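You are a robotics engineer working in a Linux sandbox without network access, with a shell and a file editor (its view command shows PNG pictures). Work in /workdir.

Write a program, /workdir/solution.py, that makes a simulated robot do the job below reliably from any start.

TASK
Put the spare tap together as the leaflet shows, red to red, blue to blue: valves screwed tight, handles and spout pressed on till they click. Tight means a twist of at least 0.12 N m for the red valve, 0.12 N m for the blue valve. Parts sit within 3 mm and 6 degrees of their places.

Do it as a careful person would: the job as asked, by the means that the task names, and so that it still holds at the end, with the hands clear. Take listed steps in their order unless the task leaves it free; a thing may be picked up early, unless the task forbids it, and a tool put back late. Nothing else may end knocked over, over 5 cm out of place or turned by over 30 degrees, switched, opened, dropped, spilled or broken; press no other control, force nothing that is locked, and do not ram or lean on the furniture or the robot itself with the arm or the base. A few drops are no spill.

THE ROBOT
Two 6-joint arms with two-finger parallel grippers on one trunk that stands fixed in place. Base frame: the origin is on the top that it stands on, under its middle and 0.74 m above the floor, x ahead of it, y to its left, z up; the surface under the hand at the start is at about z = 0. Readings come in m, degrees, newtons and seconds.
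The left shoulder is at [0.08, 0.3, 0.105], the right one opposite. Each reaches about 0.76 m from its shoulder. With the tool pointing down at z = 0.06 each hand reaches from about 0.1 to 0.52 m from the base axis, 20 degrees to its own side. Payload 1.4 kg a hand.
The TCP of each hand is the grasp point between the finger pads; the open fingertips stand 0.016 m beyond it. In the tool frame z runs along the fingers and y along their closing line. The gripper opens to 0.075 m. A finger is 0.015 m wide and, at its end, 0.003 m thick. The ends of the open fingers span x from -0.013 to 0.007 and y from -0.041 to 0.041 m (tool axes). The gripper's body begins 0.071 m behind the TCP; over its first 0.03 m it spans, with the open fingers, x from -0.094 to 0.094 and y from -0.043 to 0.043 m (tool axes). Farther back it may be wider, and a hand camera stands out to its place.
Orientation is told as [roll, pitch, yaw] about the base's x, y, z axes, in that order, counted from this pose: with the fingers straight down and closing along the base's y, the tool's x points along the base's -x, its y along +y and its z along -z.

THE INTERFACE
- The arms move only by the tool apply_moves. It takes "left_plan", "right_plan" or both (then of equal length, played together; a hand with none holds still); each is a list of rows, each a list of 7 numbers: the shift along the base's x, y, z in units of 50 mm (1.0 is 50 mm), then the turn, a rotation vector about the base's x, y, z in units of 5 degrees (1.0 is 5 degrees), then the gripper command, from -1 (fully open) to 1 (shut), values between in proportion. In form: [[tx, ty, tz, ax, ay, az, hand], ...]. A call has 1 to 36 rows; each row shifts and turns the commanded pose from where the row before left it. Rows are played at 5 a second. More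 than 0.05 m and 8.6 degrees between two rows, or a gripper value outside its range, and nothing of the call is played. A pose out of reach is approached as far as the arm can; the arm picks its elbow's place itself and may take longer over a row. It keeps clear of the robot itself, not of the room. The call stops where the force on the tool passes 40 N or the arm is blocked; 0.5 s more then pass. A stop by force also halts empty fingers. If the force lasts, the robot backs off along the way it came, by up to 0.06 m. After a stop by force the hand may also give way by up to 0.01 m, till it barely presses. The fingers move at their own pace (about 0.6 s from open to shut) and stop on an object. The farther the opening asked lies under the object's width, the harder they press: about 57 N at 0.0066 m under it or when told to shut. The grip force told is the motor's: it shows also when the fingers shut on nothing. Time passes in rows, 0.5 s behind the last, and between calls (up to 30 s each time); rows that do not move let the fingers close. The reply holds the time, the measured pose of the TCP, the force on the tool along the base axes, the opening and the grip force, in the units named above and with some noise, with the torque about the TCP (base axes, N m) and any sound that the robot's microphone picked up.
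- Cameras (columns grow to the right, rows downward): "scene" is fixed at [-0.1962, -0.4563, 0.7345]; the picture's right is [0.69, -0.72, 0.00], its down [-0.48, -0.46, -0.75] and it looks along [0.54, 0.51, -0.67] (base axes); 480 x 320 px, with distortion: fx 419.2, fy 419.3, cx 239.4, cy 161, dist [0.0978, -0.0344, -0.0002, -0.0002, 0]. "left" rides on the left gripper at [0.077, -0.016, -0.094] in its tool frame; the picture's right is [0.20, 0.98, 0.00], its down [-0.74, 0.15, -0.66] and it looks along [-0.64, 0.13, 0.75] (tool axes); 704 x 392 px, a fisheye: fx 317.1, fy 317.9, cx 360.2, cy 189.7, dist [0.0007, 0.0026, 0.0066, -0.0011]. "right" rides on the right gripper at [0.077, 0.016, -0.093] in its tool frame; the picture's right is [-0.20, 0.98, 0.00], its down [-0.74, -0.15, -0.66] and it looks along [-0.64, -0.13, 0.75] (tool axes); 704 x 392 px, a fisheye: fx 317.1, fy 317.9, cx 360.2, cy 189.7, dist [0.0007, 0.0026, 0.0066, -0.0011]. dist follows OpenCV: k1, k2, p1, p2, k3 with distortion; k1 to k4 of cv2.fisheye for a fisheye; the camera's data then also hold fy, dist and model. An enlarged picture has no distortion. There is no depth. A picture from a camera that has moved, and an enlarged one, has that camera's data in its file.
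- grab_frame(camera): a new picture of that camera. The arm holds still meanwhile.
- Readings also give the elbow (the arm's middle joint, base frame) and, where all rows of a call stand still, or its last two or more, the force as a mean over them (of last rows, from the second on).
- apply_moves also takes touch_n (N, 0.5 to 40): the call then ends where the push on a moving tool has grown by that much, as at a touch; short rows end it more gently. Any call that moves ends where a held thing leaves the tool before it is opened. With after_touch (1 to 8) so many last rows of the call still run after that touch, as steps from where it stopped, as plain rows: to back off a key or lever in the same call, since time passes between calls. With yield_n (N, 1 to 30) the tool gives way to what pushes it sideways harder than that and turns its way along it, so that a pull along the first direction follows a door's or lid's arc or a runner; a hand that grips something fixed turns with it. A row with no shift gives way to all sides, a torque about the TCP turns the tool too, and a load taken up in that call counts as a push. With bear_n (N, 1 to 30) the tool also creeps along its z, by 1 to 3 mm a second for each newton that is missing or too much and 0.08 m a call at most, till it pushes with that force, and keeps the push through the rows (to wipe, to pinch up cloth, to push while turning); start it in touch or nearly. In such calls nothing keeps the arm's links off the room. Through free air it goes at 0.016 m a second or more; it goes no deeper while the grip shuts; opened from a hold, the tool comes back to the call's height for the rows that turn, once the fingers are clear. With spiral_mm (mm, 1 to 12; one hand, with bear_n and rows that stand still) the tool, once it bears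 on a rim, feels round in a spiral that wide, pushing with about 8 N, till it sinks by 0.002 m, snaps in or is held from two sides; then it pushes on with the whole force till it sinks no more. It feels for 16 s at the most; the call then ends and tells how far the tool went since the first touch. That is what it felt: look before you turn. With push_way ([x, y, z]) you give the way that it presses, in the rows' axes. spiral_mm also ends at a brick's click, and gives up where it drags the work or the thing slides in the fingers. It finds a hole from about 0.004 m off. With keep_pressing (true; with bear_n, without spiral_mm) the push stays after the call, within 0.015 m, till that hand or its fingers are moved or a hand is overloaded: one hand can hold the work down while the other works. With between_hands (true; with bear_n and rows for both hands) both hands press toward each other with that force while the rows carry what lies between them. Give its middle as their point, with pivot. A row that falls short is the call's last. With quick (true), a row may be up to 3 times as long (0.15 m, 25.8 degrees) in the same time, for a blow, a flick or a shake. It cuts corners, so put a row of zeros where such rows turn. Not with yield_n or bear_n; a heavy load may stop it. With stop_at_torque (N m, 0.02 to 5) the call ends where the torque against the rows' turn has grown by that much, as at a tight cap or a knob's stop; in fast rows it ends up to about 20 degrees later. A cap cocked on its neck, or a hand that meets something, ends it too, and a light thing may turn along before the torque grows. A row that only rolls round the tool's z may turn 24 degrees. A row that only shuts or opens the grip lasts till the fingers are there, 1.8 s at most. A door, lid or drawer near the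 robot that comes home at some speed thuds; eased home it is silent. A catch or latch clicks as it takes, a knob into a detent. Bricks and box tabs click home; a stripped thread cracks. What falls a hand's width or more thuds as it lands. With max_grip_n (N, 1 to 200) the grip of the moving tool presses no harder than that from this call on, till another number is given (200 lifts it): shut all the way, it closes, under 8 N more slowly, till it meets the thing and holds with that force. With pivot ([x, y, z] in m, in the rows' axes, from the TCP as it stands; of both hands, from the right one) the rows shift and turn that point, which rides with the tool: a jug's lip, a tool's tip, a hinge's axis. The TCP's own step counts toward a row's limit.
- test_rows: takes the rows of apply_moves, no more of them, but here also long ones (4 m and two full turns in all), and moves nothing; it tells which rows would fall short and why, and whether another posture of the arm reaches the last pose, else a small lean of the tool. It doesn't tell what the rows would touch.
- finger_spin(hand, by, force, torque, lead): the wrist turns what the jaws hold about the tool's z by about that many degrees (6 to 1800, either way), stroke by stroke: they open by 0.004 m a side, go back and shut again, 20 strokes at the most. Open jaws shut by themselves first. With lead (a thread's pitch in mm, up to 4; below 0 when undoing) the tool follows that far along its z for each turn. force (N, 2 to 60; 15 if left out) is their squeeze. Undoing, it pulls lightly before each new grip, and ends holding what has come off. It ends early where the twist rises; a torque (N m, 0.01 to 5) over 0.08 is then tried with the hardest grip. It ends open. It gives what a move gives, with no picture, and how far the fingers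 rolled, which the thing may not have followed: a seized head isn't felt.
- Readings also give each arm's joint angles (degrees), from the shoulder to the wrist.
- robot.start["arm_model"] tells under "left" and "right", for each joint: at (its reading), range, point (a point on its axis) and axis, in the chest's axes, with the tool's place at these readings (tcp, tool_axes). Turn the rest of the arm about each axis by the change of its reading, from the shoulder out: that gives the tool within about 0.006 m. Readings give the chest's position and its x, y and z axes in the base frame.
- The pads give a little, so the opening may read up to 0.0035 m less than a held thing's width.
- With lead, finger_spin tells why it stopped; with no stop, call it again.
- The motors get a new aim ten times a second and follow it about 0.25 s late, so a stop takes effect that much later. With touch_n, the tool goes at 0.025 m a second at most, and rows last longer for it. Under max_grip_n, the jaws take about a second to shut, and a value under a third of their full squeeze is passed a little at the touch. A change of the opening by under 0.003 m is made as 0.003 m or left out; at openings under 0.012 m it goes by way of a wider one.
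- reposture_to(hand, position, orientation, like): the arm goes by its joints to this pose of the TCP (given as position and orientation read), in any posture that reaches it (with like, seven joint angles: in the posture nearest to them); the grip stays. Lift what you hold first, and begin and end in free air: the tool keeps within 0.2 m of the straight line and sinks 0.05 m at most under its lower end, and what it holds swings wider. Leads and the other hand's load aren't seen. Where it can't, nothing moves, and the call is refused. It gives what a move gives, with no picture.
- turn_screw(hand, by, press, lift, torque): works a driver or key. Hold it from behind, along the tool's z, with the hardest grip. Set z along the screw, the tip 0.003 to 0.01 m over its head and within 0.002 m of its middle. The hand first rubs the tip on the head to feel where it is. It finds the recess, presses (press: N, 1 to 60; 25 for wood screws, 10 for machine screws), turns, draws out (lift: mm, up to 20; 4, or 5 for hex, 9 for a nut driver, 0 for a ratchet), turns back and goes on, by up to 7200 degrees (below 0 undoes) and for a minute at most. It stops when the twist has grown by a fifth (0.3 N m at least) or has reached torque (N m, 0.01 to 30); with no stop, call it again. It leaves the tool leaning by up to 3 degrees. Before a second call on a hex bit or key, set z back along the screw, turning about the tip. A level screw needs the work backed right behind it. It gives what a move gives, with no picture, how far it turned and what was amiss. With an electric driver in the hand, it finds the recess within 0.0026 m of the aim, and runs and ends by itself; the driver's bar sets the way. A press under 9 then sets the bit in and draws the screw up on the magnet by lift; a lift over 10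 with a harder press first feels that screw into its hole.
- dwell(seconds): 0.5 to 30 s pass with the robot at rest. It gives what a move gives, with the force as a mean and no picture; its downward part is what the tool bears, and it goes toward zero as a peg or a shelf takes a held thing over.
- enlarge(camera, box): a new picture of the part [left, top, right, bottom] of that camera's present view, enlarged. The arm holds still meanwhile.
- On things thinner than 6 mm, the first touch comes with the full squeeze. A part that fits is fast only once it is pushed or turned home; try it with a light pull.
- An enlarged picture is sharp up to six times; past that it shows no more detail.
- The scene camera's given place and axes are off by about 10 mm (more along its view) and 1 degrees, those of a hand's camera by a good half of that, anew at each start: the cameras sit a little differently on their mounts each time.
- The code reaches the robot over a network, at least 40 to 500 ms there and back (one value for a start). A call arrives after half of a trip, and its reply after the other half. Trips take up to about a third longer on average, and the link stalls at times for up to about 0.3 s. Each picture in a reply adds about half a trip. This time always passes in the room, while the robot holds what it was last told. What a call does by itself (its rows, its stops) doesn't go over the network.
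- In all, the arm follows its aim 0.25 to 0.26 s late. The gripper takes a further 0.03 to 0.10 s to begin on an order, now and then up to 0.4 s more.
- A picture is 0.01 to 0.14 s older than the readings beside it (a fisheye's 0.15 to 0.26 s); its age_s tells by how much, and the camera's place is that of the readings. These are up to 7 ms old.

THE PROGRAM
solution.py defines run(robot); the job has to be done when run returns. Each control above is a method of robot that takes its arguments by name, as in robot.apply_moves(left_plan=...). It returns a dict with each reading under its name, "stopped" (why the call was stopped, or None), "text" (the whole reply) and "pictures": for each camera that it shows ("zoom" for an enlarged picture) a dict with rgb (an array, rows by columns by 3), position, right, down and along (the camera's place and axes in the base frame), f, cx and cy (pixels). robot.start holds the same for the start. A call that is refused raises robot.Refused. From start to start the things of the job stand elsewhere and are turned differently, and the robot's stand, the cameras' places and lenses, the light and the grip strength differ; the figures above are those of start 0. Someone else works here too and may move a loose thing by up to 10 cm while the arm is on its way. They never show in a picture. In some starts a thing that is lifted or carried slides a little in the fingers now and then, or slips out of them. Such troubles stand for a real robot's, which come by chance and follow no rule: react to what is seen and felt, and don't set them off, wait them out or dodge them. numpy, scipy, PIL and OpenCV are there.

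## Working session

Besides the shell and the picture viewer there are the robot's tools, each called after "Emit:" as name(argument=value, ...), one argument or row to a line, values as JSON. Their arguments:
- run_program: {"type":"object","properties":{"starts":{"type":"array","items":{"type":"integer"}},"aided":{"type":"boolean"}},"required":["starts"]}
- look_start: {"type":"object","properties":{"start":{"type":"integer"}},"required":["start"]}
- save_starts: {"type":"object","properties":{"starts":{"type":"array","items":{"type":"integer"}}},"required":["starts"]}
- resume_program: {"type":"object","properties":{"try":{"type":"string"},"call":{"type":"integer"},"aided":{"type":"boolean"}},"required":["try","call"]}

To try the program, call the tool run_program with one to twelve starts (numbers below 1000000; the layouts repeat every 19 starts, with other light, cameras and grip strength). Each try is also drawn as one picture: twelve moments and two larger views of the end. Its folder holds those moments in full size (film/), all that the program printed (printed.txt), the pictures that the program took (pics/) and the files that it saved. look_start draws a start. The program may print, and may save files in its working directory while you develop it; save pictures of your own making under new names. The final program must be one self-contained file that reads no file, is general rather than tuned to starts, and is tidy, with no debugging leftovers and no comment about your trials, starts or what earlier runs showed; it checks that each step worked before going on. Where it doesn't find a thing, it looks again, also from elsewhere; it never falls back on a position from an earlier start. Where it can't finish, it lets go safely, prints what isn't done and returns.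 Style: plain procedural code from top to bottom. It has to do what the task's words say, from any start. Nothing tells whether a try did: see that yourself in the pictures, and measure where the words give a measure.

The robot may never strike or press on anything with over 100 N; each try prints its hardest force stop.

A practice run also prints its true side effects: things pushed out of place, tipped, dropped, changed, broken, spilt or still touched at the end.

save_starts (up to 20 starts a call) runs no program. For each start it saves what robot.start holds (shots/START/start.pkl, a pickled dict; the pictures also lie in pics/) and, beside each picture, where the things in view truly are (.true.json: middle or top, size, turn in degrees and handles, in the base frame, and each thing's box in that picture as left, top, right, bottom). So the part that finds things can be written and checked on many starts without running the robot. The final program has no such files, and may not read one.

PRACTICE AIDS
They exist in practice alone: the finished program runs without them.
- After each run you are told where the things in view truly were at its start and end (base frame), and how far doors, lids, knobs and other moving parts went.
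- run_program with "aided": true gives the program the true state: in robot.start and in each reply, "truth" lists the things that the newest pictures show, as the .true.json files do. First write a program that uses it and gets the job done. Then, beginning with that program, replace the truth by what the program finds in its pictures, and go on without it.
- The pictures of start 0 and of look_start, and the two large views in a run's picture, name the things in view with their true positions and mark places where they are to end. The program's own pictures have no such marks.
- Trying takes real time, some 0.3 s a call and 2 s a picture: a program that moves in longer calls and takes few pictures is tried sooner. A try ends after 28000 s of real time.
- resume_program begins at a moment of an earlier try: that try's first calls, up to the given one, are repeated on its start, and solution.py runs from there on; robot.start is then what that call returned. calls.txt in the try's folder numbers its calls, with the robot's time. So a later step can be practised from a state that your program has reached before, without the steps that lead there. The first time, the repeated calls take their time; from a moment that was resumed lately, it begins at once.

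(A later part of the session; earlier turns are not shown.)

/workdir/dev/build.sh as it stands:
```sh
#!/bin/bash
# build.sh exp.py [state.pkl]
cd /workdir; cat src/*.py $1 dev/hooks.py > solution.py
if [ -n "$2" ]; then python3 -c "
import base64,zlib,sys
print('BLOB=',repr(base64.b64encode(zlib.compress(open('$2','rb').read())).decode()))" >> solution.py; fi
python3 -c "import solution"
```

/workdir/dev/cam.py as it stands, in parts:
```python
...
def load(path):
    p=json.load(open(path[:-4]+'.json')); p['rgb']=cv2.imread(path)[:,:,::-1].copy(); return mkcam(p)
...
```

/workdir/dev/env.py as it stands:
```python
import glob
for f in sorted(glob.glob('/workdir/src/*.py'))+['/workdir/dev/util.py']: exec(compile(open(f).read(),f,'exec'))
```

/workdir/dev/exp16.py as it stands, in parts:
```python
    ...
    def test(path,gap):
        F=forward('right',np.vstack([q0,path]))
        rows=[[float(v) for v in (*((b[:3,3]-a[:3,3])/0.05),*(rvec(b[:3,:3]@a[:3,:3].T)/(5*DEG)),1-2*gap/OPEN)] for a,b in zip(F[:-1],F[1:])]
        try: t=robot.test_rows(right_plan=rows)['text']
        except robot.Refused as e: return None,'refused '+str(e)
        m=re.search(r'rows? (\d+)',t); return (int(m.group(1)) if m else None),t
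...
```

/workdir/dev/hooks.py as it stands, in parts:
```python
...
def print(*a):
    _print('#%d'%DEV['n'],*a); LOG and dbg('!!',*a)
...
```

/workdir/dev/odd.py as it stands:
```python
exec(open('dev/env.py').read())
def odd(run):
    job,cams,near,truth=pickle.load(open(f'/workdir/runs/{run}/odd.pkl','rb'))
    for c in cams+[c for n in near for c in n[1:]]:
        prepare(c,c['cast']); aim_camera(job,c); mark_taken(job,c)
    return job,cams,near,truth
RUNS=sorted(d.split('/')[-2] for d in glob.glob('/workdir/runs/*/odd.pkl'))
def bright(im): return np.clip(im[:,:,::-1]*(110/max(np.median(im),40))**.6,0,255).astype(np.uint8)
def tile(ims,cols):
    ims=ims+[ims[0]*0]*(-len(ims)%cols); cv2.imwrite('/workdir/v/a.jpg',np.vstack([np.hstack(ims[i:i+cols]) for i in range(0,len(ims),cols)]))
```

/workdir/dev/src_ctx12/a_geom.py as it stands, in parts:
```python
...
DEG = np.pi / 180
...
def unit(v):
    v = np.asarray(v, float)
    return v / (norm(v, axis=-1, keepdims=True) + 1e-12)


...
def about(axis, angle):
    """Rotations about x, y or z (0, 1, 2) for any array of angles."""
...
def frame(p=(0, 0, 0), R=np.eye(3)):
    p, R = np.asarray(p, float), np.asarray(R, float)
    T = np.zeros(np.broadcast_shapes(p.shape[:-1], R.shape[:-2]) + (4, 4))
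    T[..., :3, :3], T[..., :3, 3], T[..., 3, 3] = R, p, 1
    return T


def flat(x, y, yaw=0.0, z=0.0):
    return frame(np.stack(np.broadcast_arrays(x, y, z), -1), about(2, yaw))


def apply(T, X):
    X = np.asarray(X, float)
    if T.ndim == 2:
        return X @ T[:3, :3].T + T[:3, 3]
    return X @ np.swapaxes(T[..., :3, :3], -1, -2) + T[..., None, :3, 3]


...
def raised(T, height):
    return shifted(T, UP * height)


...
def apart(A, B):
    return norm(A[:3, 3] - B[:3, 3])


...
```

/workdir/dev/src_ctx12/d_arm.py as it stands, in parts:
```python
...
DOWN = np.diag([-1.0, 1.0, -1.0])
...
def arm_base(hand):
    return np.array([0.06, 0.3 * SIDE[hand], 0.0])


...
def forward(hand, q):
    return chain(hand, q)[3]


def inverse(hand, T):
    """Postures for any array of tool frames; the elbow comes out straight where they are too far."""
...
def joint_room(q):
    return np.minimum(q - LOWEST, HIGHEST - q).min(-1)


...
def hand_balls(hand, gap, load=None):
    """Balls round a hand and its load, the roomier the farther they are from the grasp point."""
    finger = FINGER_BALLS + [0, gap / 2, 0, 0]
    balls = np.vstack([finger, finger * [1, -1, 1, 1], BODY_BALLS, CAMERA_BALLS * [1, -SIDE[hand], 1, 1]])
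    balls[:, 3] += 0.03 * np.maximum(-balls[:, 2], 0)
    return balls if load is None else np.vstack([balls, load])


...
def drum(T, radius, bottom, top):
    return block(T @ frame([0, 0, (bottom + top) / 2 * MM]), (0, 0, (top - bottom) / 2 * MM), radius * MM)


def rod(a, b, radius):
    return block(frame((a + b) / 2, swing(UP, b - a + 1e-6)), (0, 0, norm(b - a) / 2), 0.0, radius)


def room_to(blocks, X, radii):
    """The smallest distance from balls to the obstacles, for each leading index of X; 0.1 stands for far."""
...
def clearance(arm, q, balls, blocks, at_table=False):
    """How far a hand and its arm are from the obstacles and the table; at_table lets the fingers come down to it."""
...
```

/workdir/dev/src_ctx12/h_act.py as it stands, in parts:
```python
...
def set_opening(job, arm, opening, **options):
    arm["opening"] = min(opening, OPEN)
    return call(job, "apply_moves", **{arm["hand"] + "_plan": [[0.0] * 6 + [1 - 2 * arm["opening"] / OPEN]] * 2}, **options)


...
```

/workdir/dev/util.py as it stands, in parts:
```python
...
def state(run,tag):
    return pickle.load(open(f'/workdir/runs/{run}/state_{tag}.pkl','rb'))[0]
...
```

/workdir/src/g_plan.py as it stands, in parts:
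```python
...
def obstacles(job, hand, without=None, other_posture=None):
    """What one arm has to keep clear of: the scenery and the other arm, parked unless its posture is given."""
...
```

```bash
cd /workdir; python3 - <<'EOF'
s=open('dev/exp15.py').read()
s=s[:s.index("    n=0\n")]+'''    other=obstacles({**job,'tap':flat(5,5),'things':{'leaflet':flat(5,5)}},'right')[-4:]+[drum(np.eye(4),62,0,900)]
    for actual,gap,count in ((0.066,0.066,330),(0.025,0.025,330),(0.025,0.066,90)):
      set_opening(job,arm,actual); set_opening(job,arm,actual); n=0
      while n<count:
        c=arm_base('left' if n%3==0 else 'right')
        p=c+rng.uniform([-0.01,-0.11,0.004],[0.03,0.11,0.03]); tilt=rng.uniform(0,60)*DEG
        away=unit((p-c-[0,np.clip(p[1]-c[1],-0.06,0.06),0])*[1,1,0]+[0.01,0,0])
        R=about(2,rng.uniform(0,6.28))@about(1,tilt)@about(2,rng.uniform(0,6.28))@DOWN
        Ts=np.array([frame(p+d*away,R) for d in np.linspace(0.108,0,28)]); q=inverse('right',Ts)
        if joint_room(q[:20]).min()<2*DEG or apart(forward('right',q[19]),Ts[19])>1e-4 or np.abs(np.diff(q,axis=0)).max()>0.2: continue
        if clearance(arm,q[:15],hand_balls('right',gap),other,True).min()<0.0: continue
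        n+=1
        above=inverse('right',raised(Ts[0],0.1))
        path=np.vstack([np.linspace(q0,above,7)[1:],(above+q[0])/2,q[0],q]); k,t=test(path,gap)
        out.append((actual,gap,Ts,k,t))
    pickle.dump(out,open('probe.pkl','wb'))
'''
open('dev/exp16.py','w').write(s)
EOF
dev/build.sh dev/exp16.py
```

```text
(no output)
```

Emit:
run_program(
  starts=[0],
  aided=true,
)

```text
start 0: the program ran to its end; ended at 114 s after 759 calls; force stops 0; side effects: none; picture: runs/050_start0/film.png
truly, at the start (base frame, m): valve shroud middle [0.446, 0.367, 0.014], turned -143.0 degrees; valve shroud middle [0.411, 0.191, 0.014], turned 81.0 degrees; red valve middle [0.221, -0.228, 0.013], turned -122.0 degrees; red cross handle middle [0.32, 0.27, 0.014], turned 7.0 degrees; blue valve middle [0.437, -0.203, 0.011], turned 145.0 degrees; blue cross handle middle [0.306, 0.413, 0.014], turned 96.0 degrees; swan spout middle [0.289, -0.157, 0.089], turned -84.0 degrees; valve holder middle [0.352, -0.221, 0.014], turned -80.0 degrees; tap leaflet middle [0.578, 0.098, 0.133], turned -91.0 degrees; filter spout middle [0.387, 0.548, 0.085], turned -30.0 degrees; hose connector middle [0.32, 0.58, 0.036], turned -90.0 degrees; spout holder middle [0.36, 0.58, 0.013], turned -90.0 degrees; flow knob middle [0.23, 0.58, 0.011], turned -90.0 degrees; filter housing middle [0.425, 0.685, 0.051], turned -90.0 degrees; filter housing middle [0.33, 0.685, 0.051], turned -90.0 degrees; filter housing middle [0.235, 0.685, 0.051], turned -90.0 degrees
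truly, at the end (base frame, m): valve shroud middle [0.446, 0.367, 0.014], turned -143.0 degrees; valve shroud middle [0.411, 0.191, 0.014], turned 81.0 degrees; red cross handle middle [0.32, 0.27, 0.014], turned 7.0 degrees; blue valve middle [0.437, -0.203, 0.011], turned 145.0 degrees; blue cross handle middle [0.306, 0.413, 0.014], turned 96.0 degrees; swan spout middle [0.289, -0.157, 0.089], turned -84.0 degrees; valve holder middle [0.352, -0.221, 0.014], turned -80.0 degrees; filter spout middle [0.387, 0.548, 0.085], turned -30.0 degrees; hose connector middle [0.32, 0.58, 0.036], turned -90.0 degrees; flow knob middle [0.23, 0.58, 0.011], turned -90.0 degrees; spout holder middle [0.36, 0.58, 0.013], turned -90.0 degrees; tap leaflet middle [0.578, 0.098, 0.133], turned -91.0 degrees; filter housing middle [0.235, 0.685, 0.051], turned -90.0 degrees; filter housing middle [0.33, 0.685, 0.051], turned -90.0 degrees; filter housing middle [0.425, 0.685, 0.051], turned -90.0 degrees
```

```bash
cd /workdir; cat > dev/t69.py <<'EOF'
exec(open('dev/odd.py').read())
import collections
out=pickle.load(open('runs/050_start0/probe.pkl','rb'))
job=state('045_start44','red_valve'); arm=job['arms']['right']; arm['errors']=arm['errors']*0
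def why(t):
    m=re.search(r'row \d+: ([^;)]*)',t); return m.group(1) if m else t[:40]
print(collections.Counter((a,g,why(t),k is not None and k<=9) for a,g,Ts,k,t in out))
data=[]
for a,g,Ts,k,t in out:
    if k and k>9 and 'body' in why(t):
        T=(Ts[k-9]+Ts[k-10])/2; own=clearance(arm,inverse('right',T),hand_balls('right',g),[],True)
        data.append((a,g,T,own))
pickle.dump(data,open('v/probe.pkl','wb'))
for left in (0,1):
  rows=[]
  for a,g,T,own in data:
    if (T[1,3]>0)!=left: continue
    c=arm_base('left' if left else 'right'); b=hand_balls('right',g); X=apply(T,b[:,:3])-c
    d=room_to([rod(np.array([0,-0.07,0]),np.array([0,0.07,0]),0)],X[:,None],b[:,3:]); 
    rows.append((own*1e3,d.min()*1e3,d.argmin(),a,g,(T[:3,3]-c)*1e3))
  print(left,len(rows))
  for r in sorted(rows,key=lambda r:r[5][1])[::3]: print('  own %.0f seg %.0f ball %d'%r[:3],r[3],r[4],r[5].round())
EOF
python3 dev/t69.py
```

```text
Counter({(0.066, 0.066, "the arm would meet the robot's body", False): 221, (0.025, 0.025, "the arm would meet the robot's body", False): 208, (0.025, 0.025, 'joint 4 at its end (1 is at the shoulder', True): 116, (0.066, 0.066, 'joint 4 at its end (1 is at the shoulder', True): 96, (0.025, 0.066, "the arm would meet the robot's body", False): 60, (0.025, 0.066, 'joint 4 at its end (1 is at the shoulder', True): 29, (0.066, 0.066, 'the arm would meet the other arm', False): 12, (0.025, 0.025, 'the arm would meet the other arm', False): 6, (0.066, 0.066, 'every row is in reach', False): 1, (0.025, 0.066, 'the arm would meet the other arm', False): 1})
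0 288
  own 8 seg 52 ball 34 0.066 0.066 [  27. -170.   12.]
  own 34 seg 63 ball 34 0.066 0.066 [  44. -167.   13.]
  own 35 seg 55 ball 28 0.066 0.066 [  -8. -164.   23.]
  own 36 seg 55 ball 26 0.066 0.066 [  11. -160.    8.]
  own 17 seg 57 ball 29 0.066 0.066 [  30. -159.   20.]
  own 47 seg 62 ball 26 0.066 0.066 [  45. -156.   24.]
  own 42 seg 65 ball 11 0.066 0.066 [  55. -154.   22.]
  own 42 seg 48 ball 0 0.066 0.066 [  11. -153.   23.]
  own 32 seg 46 ball 4 0.066 0.066 [  -5. -152.   15.]
  own 56 seg 54 ball 25 0.066 0.066 [  35. -151.   27.]
  own 39 seg 61 ball 11 0.025 0.025 [   9. -149.   12.]
  own 45 seg 54 ball 28 0.066 0.066 [  50. -149.   18.]
  own 53 seg 51 ball 21 0.066 0.066 [  17. -147.   30.]
  own 36 seg 53 ball 5 0.066 0.066 [  38. -147.    8.]
  own 32 seg 56 ball 34 0.025 0.025 [  33. -146.   13.]
  own 51 seg 51 ball 23 0.066 0.066 [   0. -145.   29.]
  own 34 seg 53 ball 7 0.025 0.025 [  -6. -145.   13.]
  own 30 seg 66 ball 11 0.025 0.025 [  42. -143.   17.]
  own 40 seg 56 ball 6 0.025 0.025 [  -6. -143.   12.]
  own 18 seg 42 ball 21 0.066 0.066 [  12. -142.    9.]
  own 32 seg 38 ball 21 0.066 0.066 [  26. -141.   17.]
  own 42 seg 43 ball 21 0.066 0.066 [  38. -140.   20.]
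  own 4 seg 59 ball 27 0.025 0.025 [  26. -139.   19.]
  own 3 seg 47 ball 23 0.066 0.066 [  28. -138.   17.]
  own 33 seg 47 ball 23 0.066 0.066 [  32. -137.   11.]
  own 3 seg 53 ball 26 0.025 0.025 [  -2. -136.   13.]
  own 0 seg 54 ball 26 0.025 0.025 [  24. -136.   17.]
  own 6 seg 55 ball 0 0.025 0.025 [  22. -136.   27.]
  own 57 seg 52 ball 22 0.025 0.025 [   8. -135.   28.]
  own 37 seg 46 ball 2 0.066 0.066 [  32. -134.   11.]
  own 47 seg 40 ball 0 0.066 0.066 [  25. -134.   26.]
  own 50 seg 46 ball 0 0.066 0.066 [  20. -133.   27.]
  own 46 seg 53 ball 21 0.025 0.025 [   8. -133.   26.]
  own 15 seg 46 ball 23 0.066 0.066 [  56. -132.    7.]
  own 39 seg 45 ball 25 0.025 0.025 [  17. -131.   14.]
  own 5 seg 42 ball 2 0.066 0.066 [  36. -131.   10.]
  own 3 seg 39 ball 21 0.066 0.066 [  -3. -130.   15.]
  own -0 seg 59 ball 11 0.025 0.025 [  51. -130.   13.]
  own 28 seg 47 ball 0 0.066 0.066 [  27. -129.   16.]
  own 41 seg 53 ball 25 0.025 0.025 [  33. -128.   28.]
  own 37 seg 58 ball 28 0.066 0.066 [  76. -128.   20.]
  own 30 seg 59 ball 8 0.025 0.025 [  49. -127.    8.]
  own 16 seg 56 ball 26 0.066 0.066 [  67. -126.   10.]
  own 35 seg 45 ball 21 0.066 0.066 [  51. -126.   25.]
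  own 2 seg 24 ball 1 0.025 0.066 [  23. -124.   21.]
  own -7 seg 47 ball 1 0.025 0.025 [  34. -124.   19.]
  own 7 seg 15 ball 22 0.025 0.066 [  -9. -123.    4.]
  own 5 seg 59 ball 2 0.025 0.025 [  34. -123.   25.]
  own 4 seg 37 ball 0 0.066 0.066 [  51. -122.   21.]
  own 36 seg 48 ball 2 0.025 0.025 [  41. -121.   11.]
  own -15 seg 41 ball 21 0.025 0.025 [  -4. -120.   17.]
  own 6 seg 39 ball 0 0.025 0.025 [  28. -119.   20.]
  own -24 seg 44 ball 21 0.025 0.025 [  31. -118.   22.]
  own -2 seg 39 ball 21 0.066 0.066 [  40. -117.   15.]
  own -22 seg 44 ball 21 0.025 0.025 [  29. -116.    7.]
  own -5 seg 31 ball 21 0.025 0.066 [  37. -114.   26.]
  own 44 seg 39 ball 21 0.025 0.025 [  38. -112.   23.]
  own 0 seg 22 ball 0 0.025 0.066 [  40. -109.    9.]
  own 24 seg 40 ball 21 0.066 0.066 [  69. -105.   14.]
  own 41 seg 45 ball 21 0.025 0.025 [  54. -103.   17.]
  own -12 seg 51 ball 0 0.025 0.025 [  58. -102.   26.]
  own -5 seg 42 ball 21 0.025 0.025 [ 51. -99.  23.]
  own -7 seg 34 ball 0 0.066 0.066 [ 43. -94.   5.]
  own -9 seg 29 ball 21 0.025 0.066 [ 64. -76.  21.]
  own -15 seg 40 ball 21 0.025 0.025 [46. 92. 21.]
  own -7 seg 44 ball 21 0.025 0.025 [50. 97. 14.]
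  own 36 seg 52 ball 0 0.025 0.066 [ 33. 105.  25.]
  own -6 seg 43 ball 21 0.025 0.025 [ 35. 107.  29.]
  own -7 seg 37 ball 21 0.066 0.066 [ 46. 108.  27.]
  own 36 seg 39 ball 21 0.025 0.025 [ 29. 110.  22.]
  own 19 seg 45 ball 4 0.025 0.025 [ 49. 111.   5.]
  own -12 seg 27 ball 21 0.066 0.066 [ 26. 112.  17.]
  own -9 seg 28 ball 21 0.025 0.066 [ 47. 115.  16.]
  own 3 seg 26 ball 21 0.066 0.066 [ 11. 116.  10.]
  own -14 seg 49 ball 26 0.066 0.066 [ 36. 117.  14.]
  own -3 seg 32 ball 0 0.025 0.066 [ 33. 119.  12.]
  own 23 seg 40 ball 0 0.066 0.066 [ 60. 121.  12.]
  own -2 seg 59 ball 26 0.066 0.066 [ 42. 121.  19.]
  own 5 seg 45 ball 23 0.066 0.066 [ 25. 122.  15.]
  own -2 seg 32 ball 21 0.025 0.066 [ 44. 123.  12.]
  own 24 seg 41 ball 21 0.066 0.066 [ 55. 126.  10.]
  own 25 seg 43 ball 21 0.066 0.066 [ 56. 127.  18.]
  own -5 seg 64 ball 11 0.025 0.025 [ 56. 128.  20.]
  own 42 seg 58 ball 23 0.025 0.025 [ 45. 131.  13.]
  own -9 seg 55 ball 25 0.025 0.025 [ 35. 132.  22.]
  own 56 seg 51 ball 21 0.025 0.025 [ 15. 133.  28.]
  own 39 seg 43 ball 23 0.066 0.066 [  9. 134.  11.]
  own 48 seg 46 ball 21 0.066 0.066 [ 28. 135.  19.]
  own 54 seg 48 ball 21 0.066 0.066 [ 11. 136.  28.]
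  own 35 seg 45 ball 21 0.066 0.066 [ 26. 137.  28.]
  own 48 seg 52 ball 1 0.066 0.066 [ 55. 140.  22.]
  own 22 seg 40 ball 21 0.066 0.066 [ 18. 142.   6.]
  own 36 seg 66 ball 11 0.066 0.066 [ 71. 144.  20.]
  own 53 seg 60 ball 2 0.066 0.066 [ 53. 148.  29.]
  own 41 seg 58 ball 5 0.066 0.066 [ 49. 152.  12.]
  own 20 seg 65 ball 11 0.025 0.025 [ 16. 156.  14.]
1 201
  own 29 seg 42 ball 0 0.066 0.066 [   6. -148.   18.]
  own 33 seg 49 ball 0 0.066 0.066 [  40. -147.   11.]
  own 38 seg 52 ball 2 0.066 0.066 [  50. -145.   13.]
  own 15 seg 41 ball 1 0.066 0.066 [  29. -143.   16.]
  own 42 seg 53 ball 2 0.066 0.066 [  56. -141.   15.]
  own 19 seg 55 ball 28 0.025 0.066 [   7. -139.   18.]
  own 47 seg 48 ball 0 0.066 0.066 [  48. -137.   26.]
  own 37 seg 40 ball 0 0.066 0.066 [  24. -136.   20.]
  own 35 seg 55 ball 4 0.066 0.066 [  61. -135.   14.]
  own 14 seg 34 ball 0 0.066 0.066 [   8. -133.    4.]
  own 18 seg 59 ball 4 0.066 0.066 [  35. -132.   13.]
  own 24 seg 51 ball 22 0.066 0.066 [  55. -130.   15.]
  own 13 seg 46 ball 22 0.066 0.066 [  36. -130.   21.]
  own 35 seg 53 ball 22 0.025 0.025 [  44. -129.   14.]
  own 22 seg 49 ball 2 0.025 0.025 [  34. -128.    8.]
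  own 44 seg 45 ball 0 0.025 0.025 [  20. -127.   30.]
  own 31 seg 52 ball 1 0.066 0.066 [  48. -127.   26.]
  own 42 seg 51 ball 2 0.025 0.025 [  31. -126.   13.]
  own 37 seg 52 ball 5 0.025 0.025 [  41. -125.    8.]
  own 32 seg 56 ball 1 0.066 0.066 [  58. -124.   29.]
  own 37 seg 54 ball 2 0.025 0.025 [  48. -124.   10.]
  own 41 seg 42 ball 2 0.025 0.066 [  28. -123.   14.]
  own 42 seg 47 ball 2 0.025 0.025 [  34. -121.   14.]
  own 19 seg 41 ball 1 0.025 0.025 [  29. -121.   16.]
  own 21 seg 30 ball 1 0.025 0.066 [  29. -121.   22.]
  own 30 seg 43 ball 2 0.025 0.066 [  46. -120.    7.]
  own 31 seg 42 ball 2 0.066 0.066 [  42. -119.    6.]
  own 22 seg 39 ball 0 0.025 0.025 [  22. -118.   22.]
  own 36 seg 41 ball 1 0.025 0.025 [  36. -118.   13.]
  own 21 seg 50 ball 4 0.025 0.025 [  53. -117.    5.]
  own 40 seg 51 ball 1 0.066 0.066 [  35. -117.   25.]
  own 14 seg 32 ball 0 0.025 0.025 [  22. -117.    9.]
  own 22 seg 56 ball 22 0.066 0.066 [  39. -116.   21.]
  own 23 seg 47 ball 22 0.066 0.066 [  39. -115.   15.]
  own 35 seg 46 ball 1 0.025 0.025 [  44. -113.   27.]
  own 37 seg 40 ball 0 0.025 0.025 [  36. -112.   28.]
  own 30 seg 50 ball 1 0.066 0.066 [  60. -112.   22.]
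  own 12 seg 46 ball 0 0.066 0.066 [  67. -112.   22.]
  own 36 seg 45 ball 1 0.025 0.025 [  44. -111.   26.]
  own 28 seg 37 ball 0 0.025 0.025 [  35. -110.   17.]
  own 44 seg 41 ball 0 0.025 0.025 [  33. -109.   16.]
  own 21 seg 37 ball 0 0.066 0.066 [  36. -108.    5.]
  own 46 seg 45 ball 0 0.066 0.066 [  48. -107.   23.]
  own 24 seg 43 ball 2 0.025 0.066 [  31. -107.    6.]
  own 22 seg 48 ball 0 0.066 0.066 [  66. -105.   15.]
  own 24 seg 44 ball 0 0.025 0.025 [  52. -104.    6.]
  own 28 seg 40 ball 0 0.025 0.025 [  50. -103.    8.]
  own 30 seg 28 ball 0 0.025 0.066 [  50. -102.   20.]
  own 23 seg 31 ball 0 0.025 0.066 [  48. -101.   16.]
  own 36 seg 43 ball 0 0.025 0.025 [  41. -100.   18.]
  own 20 seg 48 ball 1 0.066 0.066 [ 65. -97.  22.]
  own 30 seg 40 ball 0 0.066 0.066 [ 51. -97.  12.]
  own 34 seg 54 ball 2 0.066 0.066 [ 70. -95.  14.]
  own 32 seg 53 ball 4 0.066 0.066 [ 86. -92.  11.]
  own 19 seg 48 ball 1 0.066 0.066 [ 66. -88.  24.]
  own 24 seg 59 ball 5 0.025 0.025 [ 64. -85.  17.]
  own 40 seg 45 ball 0 0.025 0.025 [ 59. -82.  21.]
  own 20 seg 35 ball 0 0.025 0.025 [ 55. -78.   6.]
  own 22 seg 29 ball 21 0.066 0.066 [ 34. -71.  23.]
  own 21 seg 58 ball 0 0.025 0.025 [ 70. -63.  29.]
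  own 26 seg 47 ball 23 0.025 0.066 [ 49. -61.  18.]
  own 25 seg 48 ball 2 0.025 0.025 [ 62. -59.   5.]
  own 32 seg 49 ball 0 0.066 0.066 [ 81. -58.  25.]
  own 26 seg 50 ball 5 0.025 0.025 [ 62. -47.   8.]
  own 23 seg 43 ball 0 0.025 0.066 [ 55. -46.  15.]
  own 32 seg 49 ball 26 0.025 0.025 [ 52. -42.  28.]
  own 26 seg 50 ball 0 0.066 0.066 [ 73. -35.  30.]
```

```bash
cd /workdir; wc src/*.py; cat dev/final.sh dev/build.sh
```

```text
   156    565   4141 src/a_geom.py
   113    726   5150 src/b_models.py
    29    345   2211 src/b_parts.py
   203   1406   9460 src/c_vision.py
   217   1599  10487 src/d_arm.py
   134    840   6333 src/e_calib.py
   267   2032  14946 src/f_find.py
   485   3656  26512 src/g_plan.py
   234   1359  11007 src/h_act.py
   903   5751  44487 src/i_steps.py
    22     74    638 src/j_run.py
  2763  18353 135372 total
#!/bin/bash
# the final solution.py: src without the development lines
cd /workdir; cat src/*.py | grep -v -E '^\s*(show|mark|dbg)\(' | cat -s > /tmp/fin.py
python3 - <<'P'
import re
s=open('/tmp/fin.py').read()
s=re.sub(r'\n+(?=def |class |# -{20})','\n\n\n',s)
s=re.sub(r'(?m)^(# -{20}.*)\n+',r'\1\n\n',s)
s=re.sub(r'(?m)^(def .*\n(?:(?:    .*)?\n)*?    .*\n)\n(?=[A-Z#])',r'\1\n\n',s)
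open('/workdir/solution.py','w').write(s)
P
python3 -c "import solution"; python3 -m pyflakes solution.py 2>/dev/null; wc solution.py
#!/bin/bash
# build.sh exp.py [state.pkl]
cd /workdir; cat src/*.py $1 dev/hooks.py > solution.py
if [ -n "$2" ]; then python3 -c "
import base64,zlib,sys
print('BLOB=',repr(base64.b64encode(zlib.compress(open('$2','rb').read())).decode()))" >> solution.py; fi
python3 -c "import solution"
```

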